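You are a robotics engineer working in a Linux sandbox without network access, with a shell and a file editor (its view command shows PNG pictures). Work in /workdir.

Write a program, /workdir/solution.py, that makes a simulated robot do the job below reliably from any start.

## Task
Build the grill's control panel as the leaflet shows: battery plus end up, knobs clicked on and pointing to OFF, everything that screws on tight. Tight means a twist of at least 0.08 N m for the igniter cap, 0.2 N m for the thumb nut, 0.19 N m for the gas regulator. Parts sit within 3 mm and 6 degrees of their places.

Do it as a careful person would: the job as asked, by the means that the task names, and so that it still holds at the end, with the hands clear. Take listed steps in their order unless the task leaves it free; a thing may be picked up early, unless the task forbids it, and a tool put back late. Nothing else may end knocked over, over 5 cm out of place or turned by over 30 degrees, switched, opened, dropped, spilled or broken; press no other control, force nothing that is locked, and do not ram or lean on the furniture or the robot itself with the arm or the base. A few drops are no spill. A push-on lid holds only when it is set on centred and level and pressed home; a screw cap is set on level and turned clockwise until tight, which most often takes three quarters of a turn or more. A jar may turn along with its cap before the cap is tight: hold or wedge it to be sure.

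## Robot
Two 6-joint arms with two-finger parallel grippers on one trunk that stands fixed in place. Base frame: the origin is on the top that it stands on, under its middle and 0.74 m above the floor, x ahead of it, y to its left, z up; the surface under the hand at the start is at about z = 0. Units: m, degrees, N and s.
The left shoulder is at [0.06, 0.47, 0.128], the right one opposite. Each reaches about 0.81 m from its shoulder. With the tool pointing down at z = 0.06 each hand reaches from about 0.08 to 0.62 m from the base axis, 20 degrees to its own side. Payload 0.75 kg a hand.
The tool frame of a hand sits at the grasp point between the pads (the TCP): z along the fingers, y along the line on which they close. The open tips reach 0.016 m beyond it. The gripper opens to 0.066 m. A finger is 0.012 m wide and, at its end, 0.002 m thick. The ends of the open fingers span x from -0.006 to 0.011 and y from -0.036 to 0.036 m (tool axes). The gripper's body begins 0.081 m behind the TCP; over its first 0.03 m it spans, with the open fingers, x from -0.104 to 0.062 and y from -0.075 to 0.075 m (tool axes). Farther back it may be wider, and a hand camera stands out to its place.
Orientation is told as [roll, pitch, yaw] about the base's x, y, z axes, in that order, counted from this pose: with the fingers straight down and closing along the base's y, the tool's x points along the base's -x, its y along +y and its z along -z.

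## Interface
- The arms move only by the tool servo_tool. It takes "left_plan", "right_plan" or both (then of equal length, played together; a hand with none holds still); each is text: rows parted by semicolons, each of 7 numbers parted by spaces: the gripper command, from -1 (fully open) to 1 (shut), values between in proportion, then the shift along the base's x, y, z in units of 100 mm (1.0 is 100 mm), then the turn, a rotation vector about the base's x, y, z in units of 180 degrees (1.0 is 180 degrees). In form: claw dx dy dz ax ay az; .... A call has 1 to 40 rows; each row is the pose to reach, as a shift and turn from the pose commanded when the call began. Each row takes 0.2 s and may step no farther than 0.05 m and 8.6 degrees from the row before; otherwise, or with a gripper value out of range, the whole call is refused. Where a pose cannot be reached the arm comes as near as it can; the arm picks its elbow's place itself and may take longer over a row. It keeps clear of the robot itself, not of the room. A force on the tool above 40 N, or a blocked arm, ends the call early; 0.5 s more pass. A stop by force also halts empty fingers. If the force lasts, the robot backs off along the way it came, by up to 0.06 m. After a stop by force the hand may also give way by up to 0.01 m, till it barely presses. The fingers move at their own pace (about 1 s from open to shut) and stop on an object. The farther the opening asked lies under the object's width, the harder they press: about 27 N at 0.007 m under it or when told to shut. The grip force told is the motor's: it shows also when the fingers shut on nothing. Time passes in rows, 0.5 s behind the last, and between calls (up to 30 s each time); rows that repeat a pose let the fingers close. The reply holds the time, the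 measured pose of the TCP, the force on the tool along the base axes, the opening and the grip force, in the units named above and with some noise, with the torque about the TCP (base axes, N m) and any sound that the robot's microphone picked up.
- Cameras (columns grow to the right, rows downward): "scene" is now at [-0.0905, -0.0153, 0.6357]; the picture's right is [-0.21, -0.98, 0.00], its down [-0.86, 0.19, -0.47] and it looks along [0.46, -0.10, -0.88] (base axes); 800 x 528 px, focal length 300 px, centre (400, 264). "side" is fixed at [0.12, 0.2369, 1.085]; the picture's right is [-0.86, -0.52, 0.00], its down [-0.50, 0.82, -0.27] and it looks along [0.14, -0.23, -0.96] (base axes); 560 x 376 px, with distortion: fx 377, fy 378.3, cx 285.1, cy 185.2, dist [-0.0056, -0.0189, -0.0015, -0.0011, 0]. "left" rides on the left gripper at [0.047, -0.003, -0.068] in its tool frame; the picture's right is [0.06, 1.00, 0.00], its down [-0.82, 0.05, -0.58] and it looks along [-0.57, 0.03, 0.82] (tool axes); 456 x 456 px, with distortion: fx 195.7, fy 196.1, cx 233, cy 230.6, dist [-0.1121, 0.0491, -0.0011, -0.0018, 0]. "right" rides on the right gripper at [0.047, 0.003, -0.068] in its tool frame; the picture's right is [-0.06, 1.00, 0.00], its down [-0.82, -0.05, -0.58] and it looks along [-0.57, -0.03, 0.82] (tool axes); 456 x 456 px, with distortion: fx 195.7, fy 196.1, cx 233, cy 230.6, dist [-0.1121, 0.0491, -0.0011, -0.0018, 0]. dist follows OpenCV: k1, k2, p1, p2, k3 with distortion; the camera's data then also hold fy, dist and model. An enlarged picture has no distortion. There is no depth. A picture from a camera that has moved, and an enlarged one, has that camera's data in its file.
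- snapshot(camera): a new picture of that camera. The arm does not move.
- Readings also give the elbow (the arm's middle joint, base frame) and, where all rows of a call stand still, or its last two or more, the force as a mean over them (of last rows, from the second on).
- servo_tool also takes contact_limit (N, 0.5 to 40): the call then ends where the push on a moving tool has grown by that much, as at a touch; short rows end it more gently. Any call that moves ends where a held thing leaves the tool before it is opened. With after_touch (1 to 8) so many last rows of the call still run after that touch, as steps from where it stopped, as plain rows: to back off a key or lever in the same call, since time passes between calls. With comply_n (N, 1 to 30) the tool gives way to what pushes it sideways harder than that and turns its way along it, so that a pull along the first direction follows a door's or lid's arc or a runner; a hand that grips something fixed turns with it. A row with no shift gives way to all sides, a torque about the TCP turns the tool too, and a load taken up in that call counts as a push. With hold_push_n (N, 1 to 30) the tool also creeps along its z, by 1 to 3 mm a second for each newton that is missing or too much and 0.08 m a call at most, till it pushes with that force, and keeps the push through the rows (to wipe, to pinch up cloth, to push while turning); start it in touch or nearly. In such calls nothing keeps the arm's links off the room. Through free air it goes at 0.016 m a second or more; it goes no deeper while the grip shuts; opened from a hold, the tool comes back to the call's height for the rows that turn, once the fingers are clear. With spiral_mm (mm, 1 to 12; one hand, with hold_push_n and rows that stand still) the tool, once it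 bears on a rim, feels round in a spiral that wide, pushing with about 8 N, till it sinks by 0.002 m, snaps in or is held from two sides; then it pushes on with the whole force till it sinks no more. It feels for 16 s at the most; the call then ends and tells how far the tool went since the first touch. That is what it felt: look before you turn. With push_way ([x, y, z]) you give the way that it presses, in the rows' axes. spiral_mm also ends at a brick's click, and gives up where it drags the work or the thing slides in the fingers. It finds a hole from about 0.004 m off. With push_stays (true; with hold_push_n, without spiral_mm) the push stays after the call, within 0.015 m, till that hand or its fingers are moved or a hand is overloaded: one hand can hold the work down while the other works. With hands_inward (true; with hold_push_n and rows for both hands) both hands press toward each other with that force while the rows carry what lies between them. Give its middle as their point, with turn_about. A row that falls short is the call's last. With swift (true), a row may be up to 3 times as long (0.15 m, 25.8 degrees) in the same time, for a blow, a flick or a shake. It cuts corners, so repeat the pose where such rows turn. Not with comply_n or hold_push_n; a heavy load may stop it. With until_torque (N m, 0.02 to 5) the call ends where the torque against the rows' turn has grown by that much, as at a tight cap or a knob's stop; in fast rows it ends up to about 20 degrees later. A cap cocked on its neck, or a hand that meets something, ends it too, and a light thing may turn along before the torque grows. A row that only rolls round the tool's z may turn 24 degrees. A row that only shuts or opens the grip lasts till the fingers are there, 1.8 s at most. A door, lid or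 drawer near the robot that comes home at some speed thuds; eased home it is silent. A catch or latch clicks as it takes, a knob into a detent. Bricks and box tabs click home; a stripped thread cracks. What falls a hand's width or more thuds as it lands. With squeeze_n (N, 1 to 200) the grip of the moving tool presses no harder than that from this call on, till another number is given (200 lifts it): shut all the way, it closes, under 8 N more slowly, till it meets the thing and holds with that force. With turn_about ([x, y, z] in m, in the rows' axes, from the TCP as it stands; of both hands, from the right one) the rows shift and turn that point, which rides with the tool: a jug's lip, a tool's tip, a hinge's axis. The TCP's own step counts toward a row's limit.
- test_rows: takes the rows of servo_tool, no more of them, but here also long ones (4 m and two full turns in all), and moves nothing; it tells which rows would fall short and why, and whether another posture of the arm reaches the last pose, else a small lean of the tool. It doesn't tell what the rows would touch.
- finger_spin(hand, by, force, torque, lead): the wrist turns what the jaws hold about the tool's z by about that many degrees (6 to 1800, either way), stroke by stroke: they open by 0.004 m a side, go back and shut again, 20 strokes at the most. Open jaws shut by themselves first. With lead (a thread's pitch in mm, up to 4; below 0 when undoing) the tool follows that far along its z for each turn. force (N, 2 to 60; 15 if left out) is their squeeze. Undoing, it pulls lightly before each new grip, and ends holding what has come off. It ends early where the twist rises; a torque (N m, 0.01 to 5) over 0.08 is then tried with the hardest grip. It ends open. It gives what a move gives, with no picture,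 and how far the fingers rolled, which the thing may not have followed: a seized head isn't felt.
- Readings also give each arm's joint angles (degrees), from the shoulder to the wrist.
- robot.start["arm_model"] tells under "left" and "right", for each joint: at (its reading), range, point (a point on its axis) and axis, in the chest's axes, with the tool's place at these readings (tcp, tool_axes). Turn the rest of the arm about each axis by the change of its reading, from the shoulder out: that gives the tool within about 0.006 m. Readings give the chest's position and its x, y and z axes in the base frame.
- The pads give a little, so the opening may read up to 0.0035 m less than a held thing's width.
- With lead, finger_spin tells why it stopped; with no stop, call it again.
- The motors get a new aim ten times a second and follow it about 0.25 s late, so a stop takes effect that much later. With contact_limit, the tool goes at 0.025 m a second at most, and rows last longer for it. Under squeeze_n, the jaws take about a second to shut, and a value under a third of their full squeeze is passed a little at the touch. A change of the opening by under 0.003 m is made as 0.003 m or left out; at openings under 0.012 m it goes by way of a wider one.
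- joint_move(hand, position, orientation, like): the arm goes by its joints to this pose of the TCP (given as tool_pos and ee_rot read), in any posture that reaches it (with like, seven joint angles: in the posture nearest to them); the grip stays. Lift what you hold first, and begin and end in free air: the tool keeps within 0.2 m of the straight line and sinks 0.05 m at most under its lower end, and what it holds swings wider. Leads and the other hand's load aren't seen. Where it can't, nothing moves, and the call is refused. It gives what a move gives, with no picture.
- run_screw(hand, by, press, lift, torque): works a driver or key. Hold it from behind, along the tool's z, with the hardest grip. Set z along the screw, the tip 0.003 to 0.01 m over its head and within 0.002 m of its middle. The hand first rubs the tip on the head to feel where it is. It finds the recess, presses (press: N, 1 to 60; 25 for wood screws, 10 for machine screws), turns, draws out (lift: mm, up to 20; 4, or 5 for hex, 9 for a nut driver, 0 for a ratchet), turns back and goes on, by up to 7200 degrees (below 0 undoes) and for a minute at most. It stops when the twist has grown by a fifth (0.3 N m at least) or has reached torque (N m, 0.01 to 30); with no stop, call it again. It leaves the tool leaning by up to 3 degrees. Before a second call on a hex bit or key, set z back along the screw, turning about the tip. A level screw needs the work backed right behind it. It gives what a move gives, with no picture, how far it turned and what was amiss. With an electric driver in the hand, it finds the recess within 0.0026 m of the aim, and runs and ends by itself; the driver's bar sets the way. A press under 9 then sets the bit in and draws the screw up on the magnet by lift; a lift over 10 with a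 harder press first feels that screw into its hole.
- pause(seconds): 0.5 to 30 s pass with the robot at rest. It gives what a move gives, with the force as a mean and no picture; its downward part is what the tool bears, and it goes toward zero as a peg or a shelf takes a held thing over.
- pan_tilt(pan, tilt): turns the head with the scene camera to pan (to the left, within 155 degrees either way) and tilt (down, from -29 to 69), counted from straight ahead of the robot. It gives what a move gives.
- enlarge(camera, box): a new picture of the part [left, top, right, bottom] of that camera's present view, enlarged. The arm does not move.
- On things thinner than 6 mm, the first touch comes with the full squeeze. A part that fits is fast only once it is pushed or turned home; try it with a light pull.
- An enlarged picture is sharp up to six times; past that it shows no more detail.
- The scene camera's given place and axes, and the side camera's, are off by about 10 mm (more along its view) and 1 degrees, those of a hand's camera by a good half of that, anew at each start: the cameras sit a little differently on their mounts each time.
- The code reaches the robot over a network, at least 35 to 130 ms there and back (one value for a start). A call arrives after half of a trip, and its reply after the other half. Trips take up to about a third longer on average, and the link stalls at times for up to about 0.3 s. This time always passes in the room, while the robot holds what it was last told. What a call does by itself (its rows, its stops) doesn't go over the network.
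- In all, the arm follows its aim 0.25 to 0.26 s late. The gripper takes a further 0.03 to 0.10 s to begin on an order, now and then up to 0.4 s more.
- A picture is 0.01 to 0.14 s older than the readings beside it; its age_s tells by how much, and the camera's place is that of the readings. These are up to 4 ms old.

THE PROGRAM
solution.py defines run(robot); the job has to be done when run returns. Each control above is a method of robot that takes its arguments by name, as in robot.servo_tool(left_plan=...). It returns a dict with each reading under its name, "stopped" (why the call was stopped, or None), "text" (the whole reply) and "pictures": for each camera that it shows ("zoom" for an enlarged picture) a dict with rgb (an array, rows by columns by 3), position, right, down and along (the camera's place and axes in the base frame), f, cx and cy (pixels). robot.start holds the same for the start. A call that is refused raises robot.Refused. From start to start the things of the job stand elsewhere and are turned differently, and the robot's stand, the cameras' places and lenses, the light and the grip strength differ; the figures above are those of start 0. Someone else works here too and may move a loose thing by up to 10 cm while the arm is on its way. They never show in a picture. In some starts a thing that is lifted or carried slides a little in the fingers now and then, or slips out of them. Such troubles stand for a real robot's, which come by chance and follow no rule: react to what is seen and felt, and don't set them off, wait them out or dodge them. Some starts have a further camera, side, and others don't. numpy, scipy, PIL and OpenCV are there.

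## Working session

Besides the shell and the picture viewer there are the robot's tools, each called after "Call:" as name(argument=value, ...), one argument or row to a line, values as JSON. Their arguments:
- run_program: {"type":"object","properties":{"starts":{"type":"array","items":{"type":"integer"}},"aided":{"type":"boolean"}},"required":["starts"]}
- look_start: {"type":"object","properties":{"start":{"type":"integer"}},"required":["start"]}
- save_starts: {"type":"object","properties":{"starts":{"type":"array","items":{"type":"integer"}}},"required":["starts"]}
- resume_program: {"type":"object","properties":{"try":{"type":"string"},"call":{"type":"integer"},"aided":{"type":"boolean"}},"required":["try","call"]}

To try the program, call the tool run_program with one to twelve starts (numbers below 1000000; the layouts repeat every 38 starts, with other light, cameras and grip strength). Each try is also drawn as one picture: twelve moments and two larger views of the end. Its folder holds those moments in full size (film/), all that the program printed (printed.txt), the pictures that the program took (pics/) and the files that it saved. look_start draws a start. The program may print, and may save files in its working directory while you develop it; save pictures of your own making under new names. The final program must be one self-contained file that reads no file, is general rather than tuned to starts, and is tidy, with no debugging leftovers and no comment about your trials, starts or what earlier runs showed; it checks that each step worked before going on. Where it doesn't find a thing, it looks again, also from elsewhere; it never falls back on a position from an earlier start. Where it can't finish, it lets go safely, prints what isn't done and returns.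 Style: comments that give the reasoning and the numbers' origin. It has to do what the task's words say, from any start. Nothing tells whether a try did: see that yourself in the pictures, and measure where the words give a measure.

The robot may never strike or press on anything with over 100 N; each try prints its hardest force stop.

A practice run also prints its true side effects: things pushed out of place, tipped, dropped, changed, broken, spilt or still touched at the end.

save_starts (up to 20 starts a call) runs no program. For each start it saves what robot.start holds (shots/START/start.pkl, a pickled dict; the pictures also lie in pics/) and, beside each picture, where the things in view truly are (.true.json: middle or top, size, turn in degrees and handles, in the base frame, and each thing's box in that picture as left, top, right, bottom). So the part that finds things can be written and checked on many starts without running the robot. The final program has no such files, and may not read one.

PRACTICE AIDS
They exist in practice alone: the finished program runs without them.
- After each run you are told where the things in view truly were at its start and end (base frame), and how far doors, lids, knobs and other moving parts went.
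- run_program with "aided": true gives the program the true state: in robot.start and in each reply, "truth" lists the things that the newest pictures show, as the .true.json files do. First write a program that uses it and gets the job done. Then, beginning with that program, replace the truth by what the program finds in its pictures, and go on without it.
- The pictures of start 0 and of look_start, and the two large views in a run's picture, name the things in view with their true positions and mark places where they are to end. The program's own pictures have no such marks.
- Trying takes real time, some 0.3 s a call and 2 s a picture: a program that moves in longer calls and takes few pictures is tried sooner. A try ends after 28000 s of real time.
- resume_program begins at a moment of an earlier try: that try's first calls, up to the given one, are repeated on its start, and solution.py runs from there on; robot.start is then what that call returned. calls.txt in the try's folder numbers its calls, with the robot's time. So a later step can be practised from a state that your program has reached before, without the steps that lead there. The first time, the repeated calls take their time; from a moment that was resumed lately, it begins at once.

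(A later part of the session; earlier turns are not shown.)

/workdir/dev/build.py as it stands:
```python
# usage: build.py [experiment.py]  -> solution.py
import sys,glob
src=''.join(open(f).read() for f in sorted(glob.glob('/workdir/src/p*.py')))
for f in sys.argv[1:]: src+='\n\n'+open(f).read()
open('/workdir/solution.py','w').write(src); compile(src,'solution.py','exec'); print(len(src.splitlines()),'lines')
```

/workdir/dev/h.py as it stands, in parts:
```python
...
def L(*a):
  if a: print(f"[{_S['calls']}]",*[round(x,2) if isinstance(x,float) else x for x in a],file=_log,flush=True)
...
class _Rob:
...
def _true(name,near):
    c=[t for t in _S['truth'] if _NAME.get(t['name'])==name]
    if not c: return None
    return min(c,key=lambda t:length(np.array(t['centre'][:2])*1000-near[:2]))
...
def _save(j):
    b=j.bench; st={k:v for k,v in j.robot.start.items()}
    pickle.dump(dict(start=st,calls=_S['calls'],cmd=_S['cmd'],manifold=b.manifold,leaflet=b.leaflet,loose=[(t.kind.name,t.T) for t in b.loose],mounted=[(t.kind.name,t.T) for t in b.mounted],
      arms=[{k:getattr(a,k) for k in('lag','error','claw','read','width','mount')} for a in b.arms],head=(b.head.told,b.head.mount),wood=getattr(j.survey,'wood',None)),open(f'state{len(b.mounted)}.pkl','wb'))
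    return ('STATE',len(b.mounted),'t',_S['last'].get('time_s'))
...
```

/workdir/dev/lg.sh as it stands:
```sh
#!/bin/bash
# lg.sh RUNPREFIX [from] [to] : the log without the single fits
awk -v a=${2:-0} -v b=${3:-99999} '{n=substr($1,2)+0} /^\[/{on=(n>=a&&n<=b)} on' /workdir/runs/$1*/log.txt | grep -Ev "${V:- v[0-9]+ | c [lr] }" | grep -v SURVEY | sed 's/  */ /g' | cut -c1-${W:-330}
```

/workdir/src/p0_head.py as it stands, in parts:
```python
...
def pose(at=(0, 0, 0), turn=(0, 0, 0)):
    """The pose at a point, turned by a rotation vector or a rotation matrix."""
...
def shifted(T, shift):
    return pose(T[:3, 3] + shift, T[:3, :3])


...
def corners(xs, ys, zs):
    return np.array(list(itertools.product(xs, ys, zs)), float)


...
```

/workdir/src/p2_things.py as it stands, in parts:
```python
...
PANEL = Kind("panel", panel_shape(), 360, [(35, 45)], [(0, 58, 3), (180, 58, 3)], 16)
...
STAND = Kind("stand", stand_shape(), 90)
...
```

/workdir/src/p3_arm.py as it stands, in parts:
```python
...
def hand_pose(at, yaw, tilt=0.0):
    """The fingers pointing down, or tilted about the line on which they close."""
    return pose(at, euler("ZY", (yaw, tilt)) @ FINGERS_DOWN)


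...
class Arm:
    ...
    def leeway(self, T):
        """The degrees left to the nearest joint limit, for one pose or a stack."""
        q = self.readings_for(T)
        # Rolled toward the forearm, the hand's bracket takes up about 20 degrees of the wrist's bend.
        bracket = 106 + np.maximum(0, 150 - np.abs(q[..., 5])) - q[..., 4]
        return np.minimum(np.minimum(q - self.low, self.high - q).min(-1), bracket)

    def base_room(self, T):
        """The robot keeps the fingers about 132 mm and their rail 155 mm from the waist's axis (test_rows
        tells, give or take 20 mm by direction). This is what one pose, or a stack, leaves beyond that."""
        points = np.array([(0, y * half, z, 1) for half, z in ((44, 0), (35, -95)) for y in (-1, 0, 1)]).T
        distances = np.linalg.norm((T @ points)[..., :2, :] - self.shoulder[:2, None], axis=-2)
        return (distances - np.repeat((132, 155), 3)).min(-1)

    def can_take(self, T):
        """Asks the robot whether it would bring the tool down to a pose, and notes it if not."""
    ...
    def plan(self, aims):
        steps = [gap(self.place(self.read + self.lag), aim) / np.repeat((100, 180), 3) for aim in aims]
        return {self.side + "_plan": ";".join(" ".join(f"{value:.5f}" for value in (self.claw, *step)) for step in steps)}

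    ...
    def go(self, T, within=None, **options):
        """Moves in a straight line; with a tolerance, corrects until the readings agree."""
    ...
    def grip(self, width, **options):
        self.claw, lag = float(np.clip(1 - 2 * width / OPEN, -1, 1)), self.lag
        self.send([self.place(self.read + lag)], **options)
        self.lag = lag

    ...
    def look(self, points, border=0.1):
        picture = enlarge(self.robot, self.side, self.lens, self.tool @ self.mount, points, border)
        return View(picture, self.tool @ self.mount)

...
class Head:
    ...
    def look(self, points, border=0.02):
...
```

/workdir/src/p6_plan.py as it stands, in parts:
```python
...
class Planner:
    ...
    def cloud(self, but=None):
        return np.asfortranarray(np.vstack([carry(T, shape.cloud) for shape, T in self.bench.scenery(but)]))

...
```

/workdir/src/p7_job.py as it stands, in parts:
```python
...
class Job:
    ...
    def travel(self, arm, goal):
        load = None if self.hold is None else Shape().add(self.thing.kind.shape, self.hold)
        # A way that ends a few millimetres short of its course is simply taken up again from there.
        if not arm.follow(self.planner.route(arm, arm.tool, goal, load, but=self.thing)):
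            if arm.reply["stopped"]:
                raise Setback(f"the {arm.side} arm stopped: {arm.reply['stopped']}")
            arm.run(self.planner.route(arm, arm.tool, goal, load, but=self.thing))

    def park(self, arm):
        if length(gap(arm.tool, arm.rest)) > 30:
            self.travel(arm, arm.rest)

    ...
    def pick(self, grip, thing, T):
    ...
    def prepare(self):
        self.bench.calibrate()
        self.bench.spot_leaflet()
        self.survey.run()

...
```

```bash
cd /workdir && V='held| v[0-9]+ | c [lr] ' W=260 dev/lg.sh 034_start2 256 345 | head -24; grep -n ' v[0-9]* \(sight_work\|mount\|sight_held\)' runs/034_start2/log.txt | awk -F'[][]' '$2>285 && $2<320' | cut -c1-130; for s in 1 3 5 6 7; do echo == $s; grep -E 'lowered|spiral|heard' runs/034_start$s/log.txt | sed 's/  */ /g' | awk '/lowered/{printf "%s%s ",$1,$3; next} /spiral/{printf "SP "} /heard/{match($0,/heard.: .[a-z ,]*/); printf "<%s> ",substr($0,RSTART+9,RLENGTH-9)}'; echo; grep tighten runs/034_start$s/log.txt | sed 's/.*tighten \[//; s/\].*//' | awk -F, '{m=0; for(i=1;i<=NF;i++) if($i>m)m=$i; printf "%s(%d) ",m,NF-1}'; echo; done
```

```text
[257] PICK panel right tilt 0 w 58 [468.4 -78.1] q [ 43.6 50. 50.8 0.1 79. 134.2]
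[260] SETBACK the panel is not where it was
[307] PICK panel right tilt 0 w 58 [426.1 -30.3] q [ 50.1 51.7 47.5 -0.1 80.5 142.9]
[322] picked w 57.7 F 26.3 hold-nominal [ 0.3 0.1 -1. 0.2 -0.1 0.1]
[322] ALIGN [35. 0. 45.] q [ 53.4 20.2 94.6 -0.1 65. 144.3]
[333] aligned [-0.6 0.7 20. 0.3 -0.2 -0.1] hold-nominal [ 0.4 0.1 -1. 0.2 -0.1 0.1] TRUE [36. -1.4 71. ] foot 63 yaw 0 tilt 1
[335] lowered 10.52 [ 3.8 1. 10.5 0.8 -0.9 1.3] F [ 1.5 -1.9 16.2]
[337] ! servo_tool {'hold_push_n': 10, 'push_way': [0, 0, -1], 'spiral_mm': 3} {'the right tool went since the first touch': '[-0.0003, -0.0004, -0.0006]'}
[337] pushed z 71.33 F [1.9 4.5 8.4]
[341] MOUNTED panel [ 0.6 0.3 0.3 0.1 -0.4 0.3] TRUE [36. 2.6 60. ] foot 45 yaw 1 tilt 3
[341] STATE 5 t None
[344] PICK thumb nut left tilt 0 w 24.5 [197.8 11.5] q [-73.2 31.8 84.1 0.1 64.1 -88.3]
== 1
[100]0.39 [129]0.25 [178]1.07 [225]0.98 [256]0.4 [303]2.08 [441]0.46 [542]0.79 [570]2.77 SP [600]0.22 [628]0.14 <snap> [655]-0.0 <snap> [682]-0.3 <snap> [714]4.44 SP [743]2.67 SP [811]1.64 
 0.31(4)  0.25(7)  0.39(3)  0.38(3)  0.37(7)  0.36(2)  0.25(2)  0.36(6)  0.4(1) 
== 3
[103]0.93 [131]1.14 [181]0.32 [208]9.99 SP [244]1.16 [292]1.52 [393]0.99 [499]16.32 SP [535]3.92 SP [604]0.44 [630]1.25 <snap> [658]0.0 <snap> [688]-0.19 <snap> [720]1.94 [750]0.73 [816]1.02 
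 0.28(7)  0.35(7)  0.32(1)  0.2(7)  0.34(4)  0.32(2)  0.2(3)  0.2(2)  0.31(3)  0.34(1) 
== 5
[87]1.59 [116]0.9 [141]0.69 [166]9.55 SP [204]1.06 [257]0.86 [342]-0.07 [439]-1.04 [469]0.64 [498]0.66 [550]0.28 <snap> [580]0.15 <snap> [610]-0.17 <snap> [641]1.32 [669]0.16 [738]0.94 
 0.4(6)  0.32(1)  0.33(4)  0.36(2)  0.23(5)  0.19(1)  0.3(3)  0.3(1) 
== 6
[98]1.17 [123]11.48 SP [174]0.38 [221]1.36 [248]0.37 [299]2.35 [443]0.5 [561]-0.1 [587]3.74 SP [617]-0.12 [644]-0.57 <snap> [671]-0.15 <snap> [700]-0.21 <snap> 
 0.27(7)  0.38(3)  0.22(7)  0.23(7)  0.35(4)  0.22(7)  0.39(3)  0.24(7)  0.31(7) 
== 7
[102]0.9 [131]1.55 [155]0.99 [185]2.88 SP [220]0.27 [244]1.77 [369]0.58 [468]2.62 SP [498]1.03 [529]-0.63 [577]-0.21 <snap> [607]-0.15 <snap> [635]-0.02 <snap> [667]2.76 SP [698]0.89 [763]1.16 
 0.35(4)  0.27(7)  0.31(2)  0.31(7)  0.31(1)  0.33(3)  0.36(3)  0.38(5)  0.35(1) 
```

```bash
cd /workdir
cat > dev/e_mess.py <<'EOF'
def run(robot):
    j=_S['job']=Job(_Rob(robot,robot.start)); j.prepare(); b=j.bench; rng=np.random.default_rng(int(abs(b.manifold[1,3])*10)); data=[]
    todo=[t for t in b.loose if t.kind not in (PANEL,STAND)]; rng.shuffle(todo)
    for th in todo[:11]:
        try:
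            cost,g,A,B,fin=j.planner.plan(th,th.kind.seats[0]); a=g.arm; j.park(b.arms[a.side=='left'])
            if not np.isfinite(cost) or not a.can_take(A@g.G): continue
            j.pick(g,th,A)
            cl=j.planner.cloud(but=th); best=None
            for k in range(300):
                at=np.array([rng.uniform(150,520),rng.uniform(-480,480),0]); T=hand_pose(at+Z*140,rng.uniform(0,360),rng.choice([-1,1])*rng.uniform(35,60))
                if a.leeway(T)<8 or a.base_room(T)<30: continue
                room=np.linalg.norm(cl[:,:2]-at[:2],axis=1).min()
                if best is None or room>best[0]: best=room,T
            j.travel(a,best[1]); a.grip(60); j.hold=None; robot.pause(seconds=2)
            a.grip(60); t=_true(th.kind.name,best[1][:3,3]); c=np.array(t['centre'])*1000 if t else best[1][:3,3]*(1,1,0)
            th.T=pose(c*(1,1,0)); views=[]
            for tilt in (0,35):
                Ts=[hand_pose(c*(1,1,0)+Z*85,y,tilt) for y in range(0,360,30)]; T=max(Ts,key=lambda T:min(a.leeway(T),20)+rng.uniform(0,5)+min(a.base_room(T),0))
                if a.leeway(T)<2: continue
                j.travel(a,T); v=a.look(c+corners(*[(-45,45)]*3),0.03); views.append((v.rgb,v.camera,v.f,v.centre,a.tool,a.width))
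            j.park(a); v=b.head.look(c+corners((-50,50),(-50,50),(-35,35))); views.append((v.rgb,v.camera,v.f,v.centre,None,None))
            t=_true(th.kind.name,c); data.append((th.kind.name,t,views)); L('DROPPED',th.kind.name,t and (t['centre'],t['tilt'],t['yaw'],t['foot_top_z']))
        except Setback:
            if j.hold is not None: j.arm.grip(60); j.hold=None
            j.arm.go(shifted(j.arm.tool,Z*40))
    for a in b.arms: j.park(a)
    pickle.dump(data,open('data.pkl','wb')); L(*_save(j)); print([(d[0][:3],d[1] and d[1]['tilt']) for d in data])
EOF
cat dev/h.py dev/e_mess.py > /tmp/x.py && python3 dev/build.py /tmp/x.py
```

```text
1704 lines
```

Call:
run_program(
  starts=[9,10,11,13,14,17],
  aided=true,
)

```text
start 9: the program ran to its end; ended at 458 s after 303 calls; force stops 0; side effects: none; picture: runs/035_start9/film.png
truly, at the start (base frame, m): gas manifold middle [0.355, 0.067, 0.036], turned -89.0 degrees; gas valve middle [0.44, 0.397, 0.031], turned -3.0 degrees; knob bezel middle [0.184, 0.357, 0.007], turned -65.0 degrees; gas valve middle [0.24, 0.298, 0.031], turned 82.0 degrees; knob bezel middle [0.204, -0.121, 0.007], turned -173.0 degrees; gas valve middle [0.305, 0.487, 0.031], turned 34.0 degrees; knob bezel middle [0.221, 0.155, 0.007], turned -122.0 degrees; spark igniter middle [0.401, 0.307, 0.026], turned 116.0 degrees; igniter battery middle [0.53, 0.008, 0.025], turned -179.0 degrees; front panel middle [0.477, 0.027, 0.007], turned -90.0 degrees; burner knob middle [0.326, -0.317, 0.013], turned 6.0 degrees; burner knob middle [0.217, -0.051, 0.013], turned -95.0 degrees; burner knob middle [0.132, -0.305, 0.013], turned 13.0 degrees; thumb nut middle [0.241, -0.195, 0.008], turned 35.0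 degrees; thumb nut middle [0.394, -0.472, 0.008], turned -166.0 degrees; igniter cap middle [0.326, -0.171, 0.015], turned 67.0 degrees
truly, at the end (base frame, m): gas manifold middle [0.355, 0.067, 0.036], turned -89.0 degrees; gas valve middle [0.559, 0.329, 0.031], turned 30.0 degrees; knob bezel middle [0.252, 0.289, 0.007], turned -66.0 degrees; gas valve middle [0.187, 0.255, 0.031], turned 136.0 degrees; knob bezel middle [0.204, -0.121, 0.007], turned -173.0 degrees; gas valve middle [0.324, 0.47, 0.012], turned -108.0 degrees; knob bezel middle [0.471, 0.315, 0.007], turned 114.0 degrees; spark igniter middle [0.482, 0.364, 0.016], turned 81.0 degrees; igniter battery middle [0.53, 0.008, 0.025], turned -179.0 degrees; front panel middle [0.477, 0.027, 0.007], turned -90.0 degrees; burner knob middle [0.436, -0.094, 0.021], turned -57.0 degrees; burner knob middle [0.128, 0.029, 0.013], turned -100.0 degrees; burner knob middle [0.661, -0.383, 0.013], turned 170.0 degrees; thumb nut middle [0.241, -0.195, 0.008], turned 35.0 degrees; thumb nut middle [0.529, -0.353, 0.008], turned 40.0 degrees; igniter cap middle [0.405, -0.416, 0.015], turned -32.0 degrees
! 291 the bezel is not where it was
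[('val', 0), ('kno', 0), ('kno', 0), ('val', 90), ('ign', 90), ('val', 0), ('bez', 0), ('ign', 90), ('kno', 42), ('thu', 180)]

start 10: the program ran to its end; ended at 440 s after 317 calls; force stops 0; side effects: none; picture: runs/035_start10/film.png
truly, at the start (base frame, m): gas manifold middle [0.351, 0.133, 0.036], turned -90.0 degrees; gas valve middle [0.074, 0.149, 0.031], turned 175.0 degrees; knob bezel middle [0.48, 0.41, 0.007], turned 158.0 degrees; gas valve middle [0.254, 0.115, 0.031], turned -152.0 degrees; knob bezel middle [0.167, 0.15, 0.007], turned 18.0 degrees; gas valve middle [0.16, 0.585, 0.031], turned 168.0 degrees; knob bezel middle [0.236, -0.041, 0.007], turned -44.0 degrees; spark igniter middle [0.246, 0.329, 0.026], turned 160.0 degrees; igniter battery middle [0.473, -0.113, 0.025], turned 94.0 degrees; front panel middle [0.484, 0.156, 0.007], turned -92.0 degrees; burner knob middle [0.167, -0.094, 0.013], turned 100.0 degrees; burner knob middle [0.182, 0.057, 0.013], turned -123.0 degrees; burner knob middle [0.35, -0.221, 0.013], turned -16.0 degrees; thumb nut middle [0.194, 0.225, 0.008], turned -88.0 degrees; thumb nut middle [0.415, -0.229, 0.008], turned -125.0 degrees; igniter cap middle [0.269, -0.177, 0.015], turned 149.0 degrees
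truly, at the end (base frame, m): gas manifold middle [0.351, 0.133, 0.036], turned -90.0 degrees; gas valve middle [0.233, 0.522, 0.012], turned -34.0 degrees; knob bezel middle [0.48, 0.41, 0.007], turned 158.0 degrees; gas valve middle [0.233, 0.219, 0.012], turned -56.0 degrees; knob bezel middle [0.443, 0.459, 0.007], turned -16.0 degrees; gas valve middle [0.16, 0.585, 0.031], turned 168.0 degrees; knob bezel middle [0.142, 0.073, 0.007], turned -33.0 degrees; spark igniter middle [0.223, 0.334, 0.016], turned -150.0 degrees; igniter battery middle [0.473, -0.113, 0.025], turned 94.0 degrees; front panel middle [0.484, 0.156, 0.007], turned -92.0 degrees; burner knob middle [0.167, -0.094, 0.013], turned 100.0 degrees; burner knob middle [0.164, 0.35, 0.012], turned -100.0 degrees; burner knob middle [0.605, -0.39, 0.013], turned -150.0 degrees; thumb nut middle [0.189, 0.229, 0.01], turned -109.0 degrees; thumb nut middle [0.37, -0.366, 0.008], turned -160.0 degrees; igniter cap middle [0.377, -0.336, 0.015], turned 160.0 degrees
[('bez', 0), ('reg', None), ('bez', 180), ('val', 90), ('thu', 42), ('kno', 0), ('val', 90), ('ign', 90), ('kno', 119), ('thu', 0), ('ign', 180)]

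start 11: the program ran to its end; ended at 465 s after 330 calls; force stops 0; side effects: none; picture: runs/035_start11/film.png
truly, at the start (base frame, m): gas manifold middle [0.326, 0.123, 0.036], turned -90.0 degrees; gas valve middle [0.409, 0.527, 0.031], turned 88.0 degrees; knob bezel middle [0.215, -0.097, 0.007], turned 149.0 degrees; gas valve middle [0.205, 0.337, 0.031], turned -159.0 degrees; knob bezel middle [0.126, 0.199, 0.007], turned 156.0 degrees; gas valve middle [0.197, 0.409, 0.031], turned -35.0 degrees; knob bezel middle [0.222, 0.22, 0.007], turned 164.0 degrees; spark igniter middle [0.251, 0.544, 0.026], turned 174.0 degrees; igniter battery middle [0.22, 0.062, 0.025], turned 2.0 degrees; front panel middle [0.455, 0.148, 0.007], turned -92.0 degrees; burner knob middle [0.492, -0.087, 0.013], turned -69.0 degrees; burner knob middle [0.426, -0.118, 0.013], turned -104.0 degrees; burner knob middle [0.254, -0.203, 0.013], turned -56.0 degrees; thumb nut middle [0.36, -0.226, 0.008], turned -44.0 degrees; thumb nut middle [0.147, -0.059, 0.008], turned 94.0 degrees; igniter cap middle [0.445, -0.31, 0.015], turned -143.0 degrees
truly, at the end (base frame, m): gas manifold middle [0.326, 0.123, 0.036], turned -90.0 degrees; gas valve middle [0.416, 0.65, 0.012], turned -67.0 degrees; knob bezel middle [0.548, 0.333, 0.007], turned -96.0 degrees; gas valve middle [0.205, 0.337, 0.031], turned -159.0 degrees; knob bezel middle [0.444, 0.325, 0.015], turned 154.0 degrees; gas valve middle [0.406, 0.511, 0.018], turned -163.0 degrees; knob bezel middle [0.222, 0.22, 0.007], turned 164.0 degrees; spark igniter middle [0.0, 0.176, 0.013], turned -46.0 degrees; igniter battery middle [0.506, 0.451, 0.007], turned 38.0 degrees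; front panel middle [0.455, 0.148, 0.007], turned -92.0 degrees; burner knob middle [0.492, -0.087, 0.013], turned -69.0 degrees; burner knob middle [0.506, -0.327, 0.013], turned 174.0 degrees; burner knob middle [0.217, -0.246, 0.012], turned 144.0 degrees; thumb nut middle [0.314, -0.446, 0.008], turned 10.0 degrees; thumb nut middle [0.143, -0.011, 0.008], turned -101.0 degrees; igniter cap middle [0.445, -0.31, 0.015], turned -143.0 degrees
[('bez', 0), ('val', 90), ('thu', 180), ('bat', 90), ('reg', None), ('val', 90), ('ign', 90), ('thu', 0), ('kno', 180), ('bez', 156), ('kno', 119)]

start 13: the program ran to its end; ended at 489 s after 321 calls; force stops 0; side effects: none; picture: runs/035_start13/film.png
truly, at the start (base frame, m): gas manifold middle [0.321, -0.023, 0.036], turned -88.0 degrees; gas valve middle [0.201, 0.316, 0.031], turned -84.0 degrees; knob bezel middle [0.326, 0.243, 0.007], turned -62.0 degrees; gas valve middle [0.368, 0.36, 0.031], turned -55.0 degrees; knob bezel middle [0.186, -0.112, 0.007], turned -85.0 degrees; gas valve middle [0.211, -0.045, 0.031], turned 52.0 degrees; knob bezel middle [0.088, -0.017, 0.007], turned -11.0 degrees; spark igniter middle [0.438, 0.195, 0.026], turned 115.0 degrees; igniter battery middle [0.325, -0.417, 0.025], turned 47.0 degrees; front panel middle [0.502, -0.068, 0.007], turned -87.0 degrees; burner knob middle [0.501, -0.349, 0.013], turned -180.0 degrees; burner knob middle [0.27, -0.314, 0.013], turned -162.0 degrees; burner knob middle [0.451, -0.429, 0.013], turned -132.0 degrees; thumb nut middle [0.023, -0.194, 0.008], turned 53.0 degrees; thumb nut middle [0.366, -0.262, 0.008], turned 80.0 degrees; igniter cap middle [0.264, -0.544, 0.015], turned -47.0 degrees
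truly, at the end (base frame, m): gas manifold middle [0.321, -0.023, 0.036], turned -88.0 degrees; gas valve middle [0.402, 0.137, 0.031], turned 79.0 degrees; knob bezel middle [0.539, 0.188, 0.007], turned -80.0 degrees; gas valve middle [0.387, 0.285, 0.018], turned -61.0 degrees; knob bezel middle [0.161, -0.227, 0.007], turned -66.0 degrees; gas valve middle [0.211, -0.045, 0.031], turned 52.0 degrees; knob bezel middle [0.451, 0.554, 0.007], turned 120.0 degrees; spark igniter middle [0.606, 0.409, 0.013], turned -161.0 degrees; igniter battery middle [0.325, -0.417, 0.025], turned 47.0 degrees; front panel middle [0.502, -0.068, 0.007], turned -87.0 degrees; burner knob middle [0.501, -0.349, 0.013], turned -180.0 degrees; burner knob middle [0.44, -0.558, 0.013], turned -103.0 degrees; burner knob middle [0.351, -0.362, 0.016], turned -59.0 degrees; thumb nut middle [0.177, 0.133, 0.008], turned -126.0 degrees; thumb nut middle [0.089, -0.189, 0.008], turned -6.0 degrees; igniter cap middle [0.26, 0.043, 0.015], turned -64.0 degrees
[('ign', 90), ('thu', 180), ('ign', 90), ('kno', 0), ('thu', 180), ('kno', 0), ('val', 0), ('bez', 180), ('bez', 0), ('bez', 180), ('val', 90)]

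start 14: the program ran to its end; ended at 461 s after 331 calls; force stops 0; side effects: none; picture: runs/035_start14/film.png
truly, at the start (base frame, m): gas manifold middle [0.34, 0.045, 0.036], turned -90.0 degrees; gas valve middle [0.245, 0.379, 0.031], turned 52.0 degrees; knob bezel middle [0.226, 0.109, 0.007], turned -36.0 degrees; gas valve middle [0.533, 0.293, 0.031], turned -85.0 degrees; knob bezel middle [0.23, 0.253, 0.007], turned 115.0 degrees; gas valve middle [0.241, 0.315, 0.031], turned 178.0 degrees; knob bezel middle [0.151, -0.273, 0.007], turned -32.0 degrees; spark igniter middle [0.473, 0.245, 0.026], turned 14.0 degrees; igniter battery middle [0.365, -0.286, 0.025], turned 97.0 degrees; front panel middle [0.477, 0.023, 0.007], turned -97.0 degrees; burner knob middle [0.359, -0.369, 0.013], turned -55.0 degrees; burner knob middle [0.458, -0.324, 0.013], turned 125.0 degrees; burner knob middle [0.508, -0.241, 0.013], turned 37.0 degrees; thumb nut middle [0.266, -0.188, 0.008], turned -35.0 degrees; thumb nut middle [0.043, -0.094, 0.008], turned -171.0 degrees; igniter cap middle [0.433, -0.185, 0.015], turned 86.0 degrees
truly, at the end (base frame, m): gas manifold middle [0.34, 0.045, 0.036], turned -90.0 degrees; gas valve middle [0.35, 0.429, 0.012], turned 13.0 degrees; knob bezel middle [0.124, 0.096, 0.007], turned 65.0 degrees; gas valve middle [0.533, 0.293, 0.031], turned -85.0 degrees; knob bezel middle [0.23, 0.253, 0.007], turned 115.0 degrees; gas valve middle [0.234, 0.319, 0.031], turned -179.0 degrees; knob bezel middle [0.393, -0.508, 0.007], turned 160.0 degrees; spark igniter middle [0.018, -0.075, 0.016], turned -164.0 degrees; igniter battery middle [0.2, -0.303, 0.007], turned 162.0 degrees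; front panel middle [0.477, 0.023, 0.007], turned -97.0 degrees; burner knob middle [0.359, -0.369, 0.013], turned -55.0 degrees; burner knob middle [0.336, -0.176, 0.012], turned 163.0 degrees; burner knob middle [0.164, -0.147, 0.012], turned -83.0 degrees; thumb nut middle [0.29, -0.443, 0.008], turned 2.0 degrees; thumb nut middle [0.53, -0.47, 0.013], turned -131.0 degrees; igniter cap middle [0.433, -0.185, 0.015], turned 86.0 degrees
! 209 the left arm stopped: stopped in row 4 (left hand): the held thing left the tool; the commanded pose is now the measured one
[('reg', None), ('thu', 90), ('kno', 119), ('bez', 0), ('bat', 90), ('thu', 0), ('kno', 0), ('ign', 90), ('val', 90), ('bez', 180)]

start 17: the program ran to its end; ended at 437 s after 313 calls; force stops 0; side effects: none; picture: runs/035_start17/film.png
truly, at the start (base frame, m): gas manifold middle [0.333, 0.031, 0.036], turned -91.0 degrees; gas valve middle [0.515, 0.275, 0.031], turned -105.0 degrees; knob bezel middle [0.186, 0.277, 0.007], turned 100.0 degrees; gas valve middle [0.166, -0.023, 0.031], turned 81.0 degrees; knob bezel middle [0.289, 0.437, 0.007], turned -26.0 degrees; gas valve middle [0.351, 0.29, 0.031], turned 76.0 degrees; knob bezel middle [0.455, -0.173, 0.007], turned -44.0 degrees; spark igniter middle [0.253, 0.342, 0.026], turned 160.0 degrees; igniter battery middle [0.46, -0.298, 0.025], turned -62.0 degrees; front panel middle [0.476, 0.074, 0.007], turned -95.0 degrees; burner knob middle [0.245, -0.398, 0.013], turned -26.0 degrees; burner knob middle [0.177, -0.156, 0.013], turned -100.0 degrees; burner knob middle [0.217, -0.082, 0.013], turned 133.0 degrees; thumb nut middle [0.29, -0.252, 0.008], turned -135.0 degrees; thumb nut middle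 [0.218, 0.165, 0.008], turned -172.0 degrees; igniter cap middle [0.038, -0.117, 0.015], turned -144.0 degrees
truly, at the end (base frame, m): gas manifold middle [0.333, 0.031, 0.036], turned -91.0 degrees; gas valve middle [0.237, 0.337, 0.012], turned -65.0 degrees; knob bezel middle [0.233, -0.023, 0.007], turned 21.0 degrees; gas valve middle [0.239, 0.487, 0.031], turned 63.0 degrees; knob bezel middle [0.303, 0.265, 0.007], turned -138.0 degrees; gas valve middle [0.349, 0.4, 0.018], turned -140.0 degrees; knob bezel middle [0.455, -0.173, 0.007], turned -44.0 degrees; spark igniter middle [0.014, 0.224, 0.013], turned 78.0 degrees; igniter battery middle [0.481, -0.316, 0.007], turned 48.0 degrees; front panel middle [0.476, 0.074, 0.007], turned -95.0 degrees; burner knob middle [0.245, -0.398, 0.013], turned -26.0 degrees; burner knob middle [0.564, -0.537, 0.012], turned 120.0 degrees; burner knob middle [0.072, -0.263, 0.013], turned -36.0 degrees; thumb nut middle [0.29, -0.252, 0.008], turned -135.0 degrees; thumb nut middle [0.259, 0.194, 0.008], turned -173.0 degrees; igniter cap middle [0.445, -0.46, 0.015], turned -3.0 degrees
! 189 the thumb nut is not where it was
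[('bez', 180), ('val', 90), ('ign', 90), ('bez', 0), ('kno', 119), ('val', 0), ('ign', 0), ('bat', 90), ('kno', 180), ('val', 90)]
```

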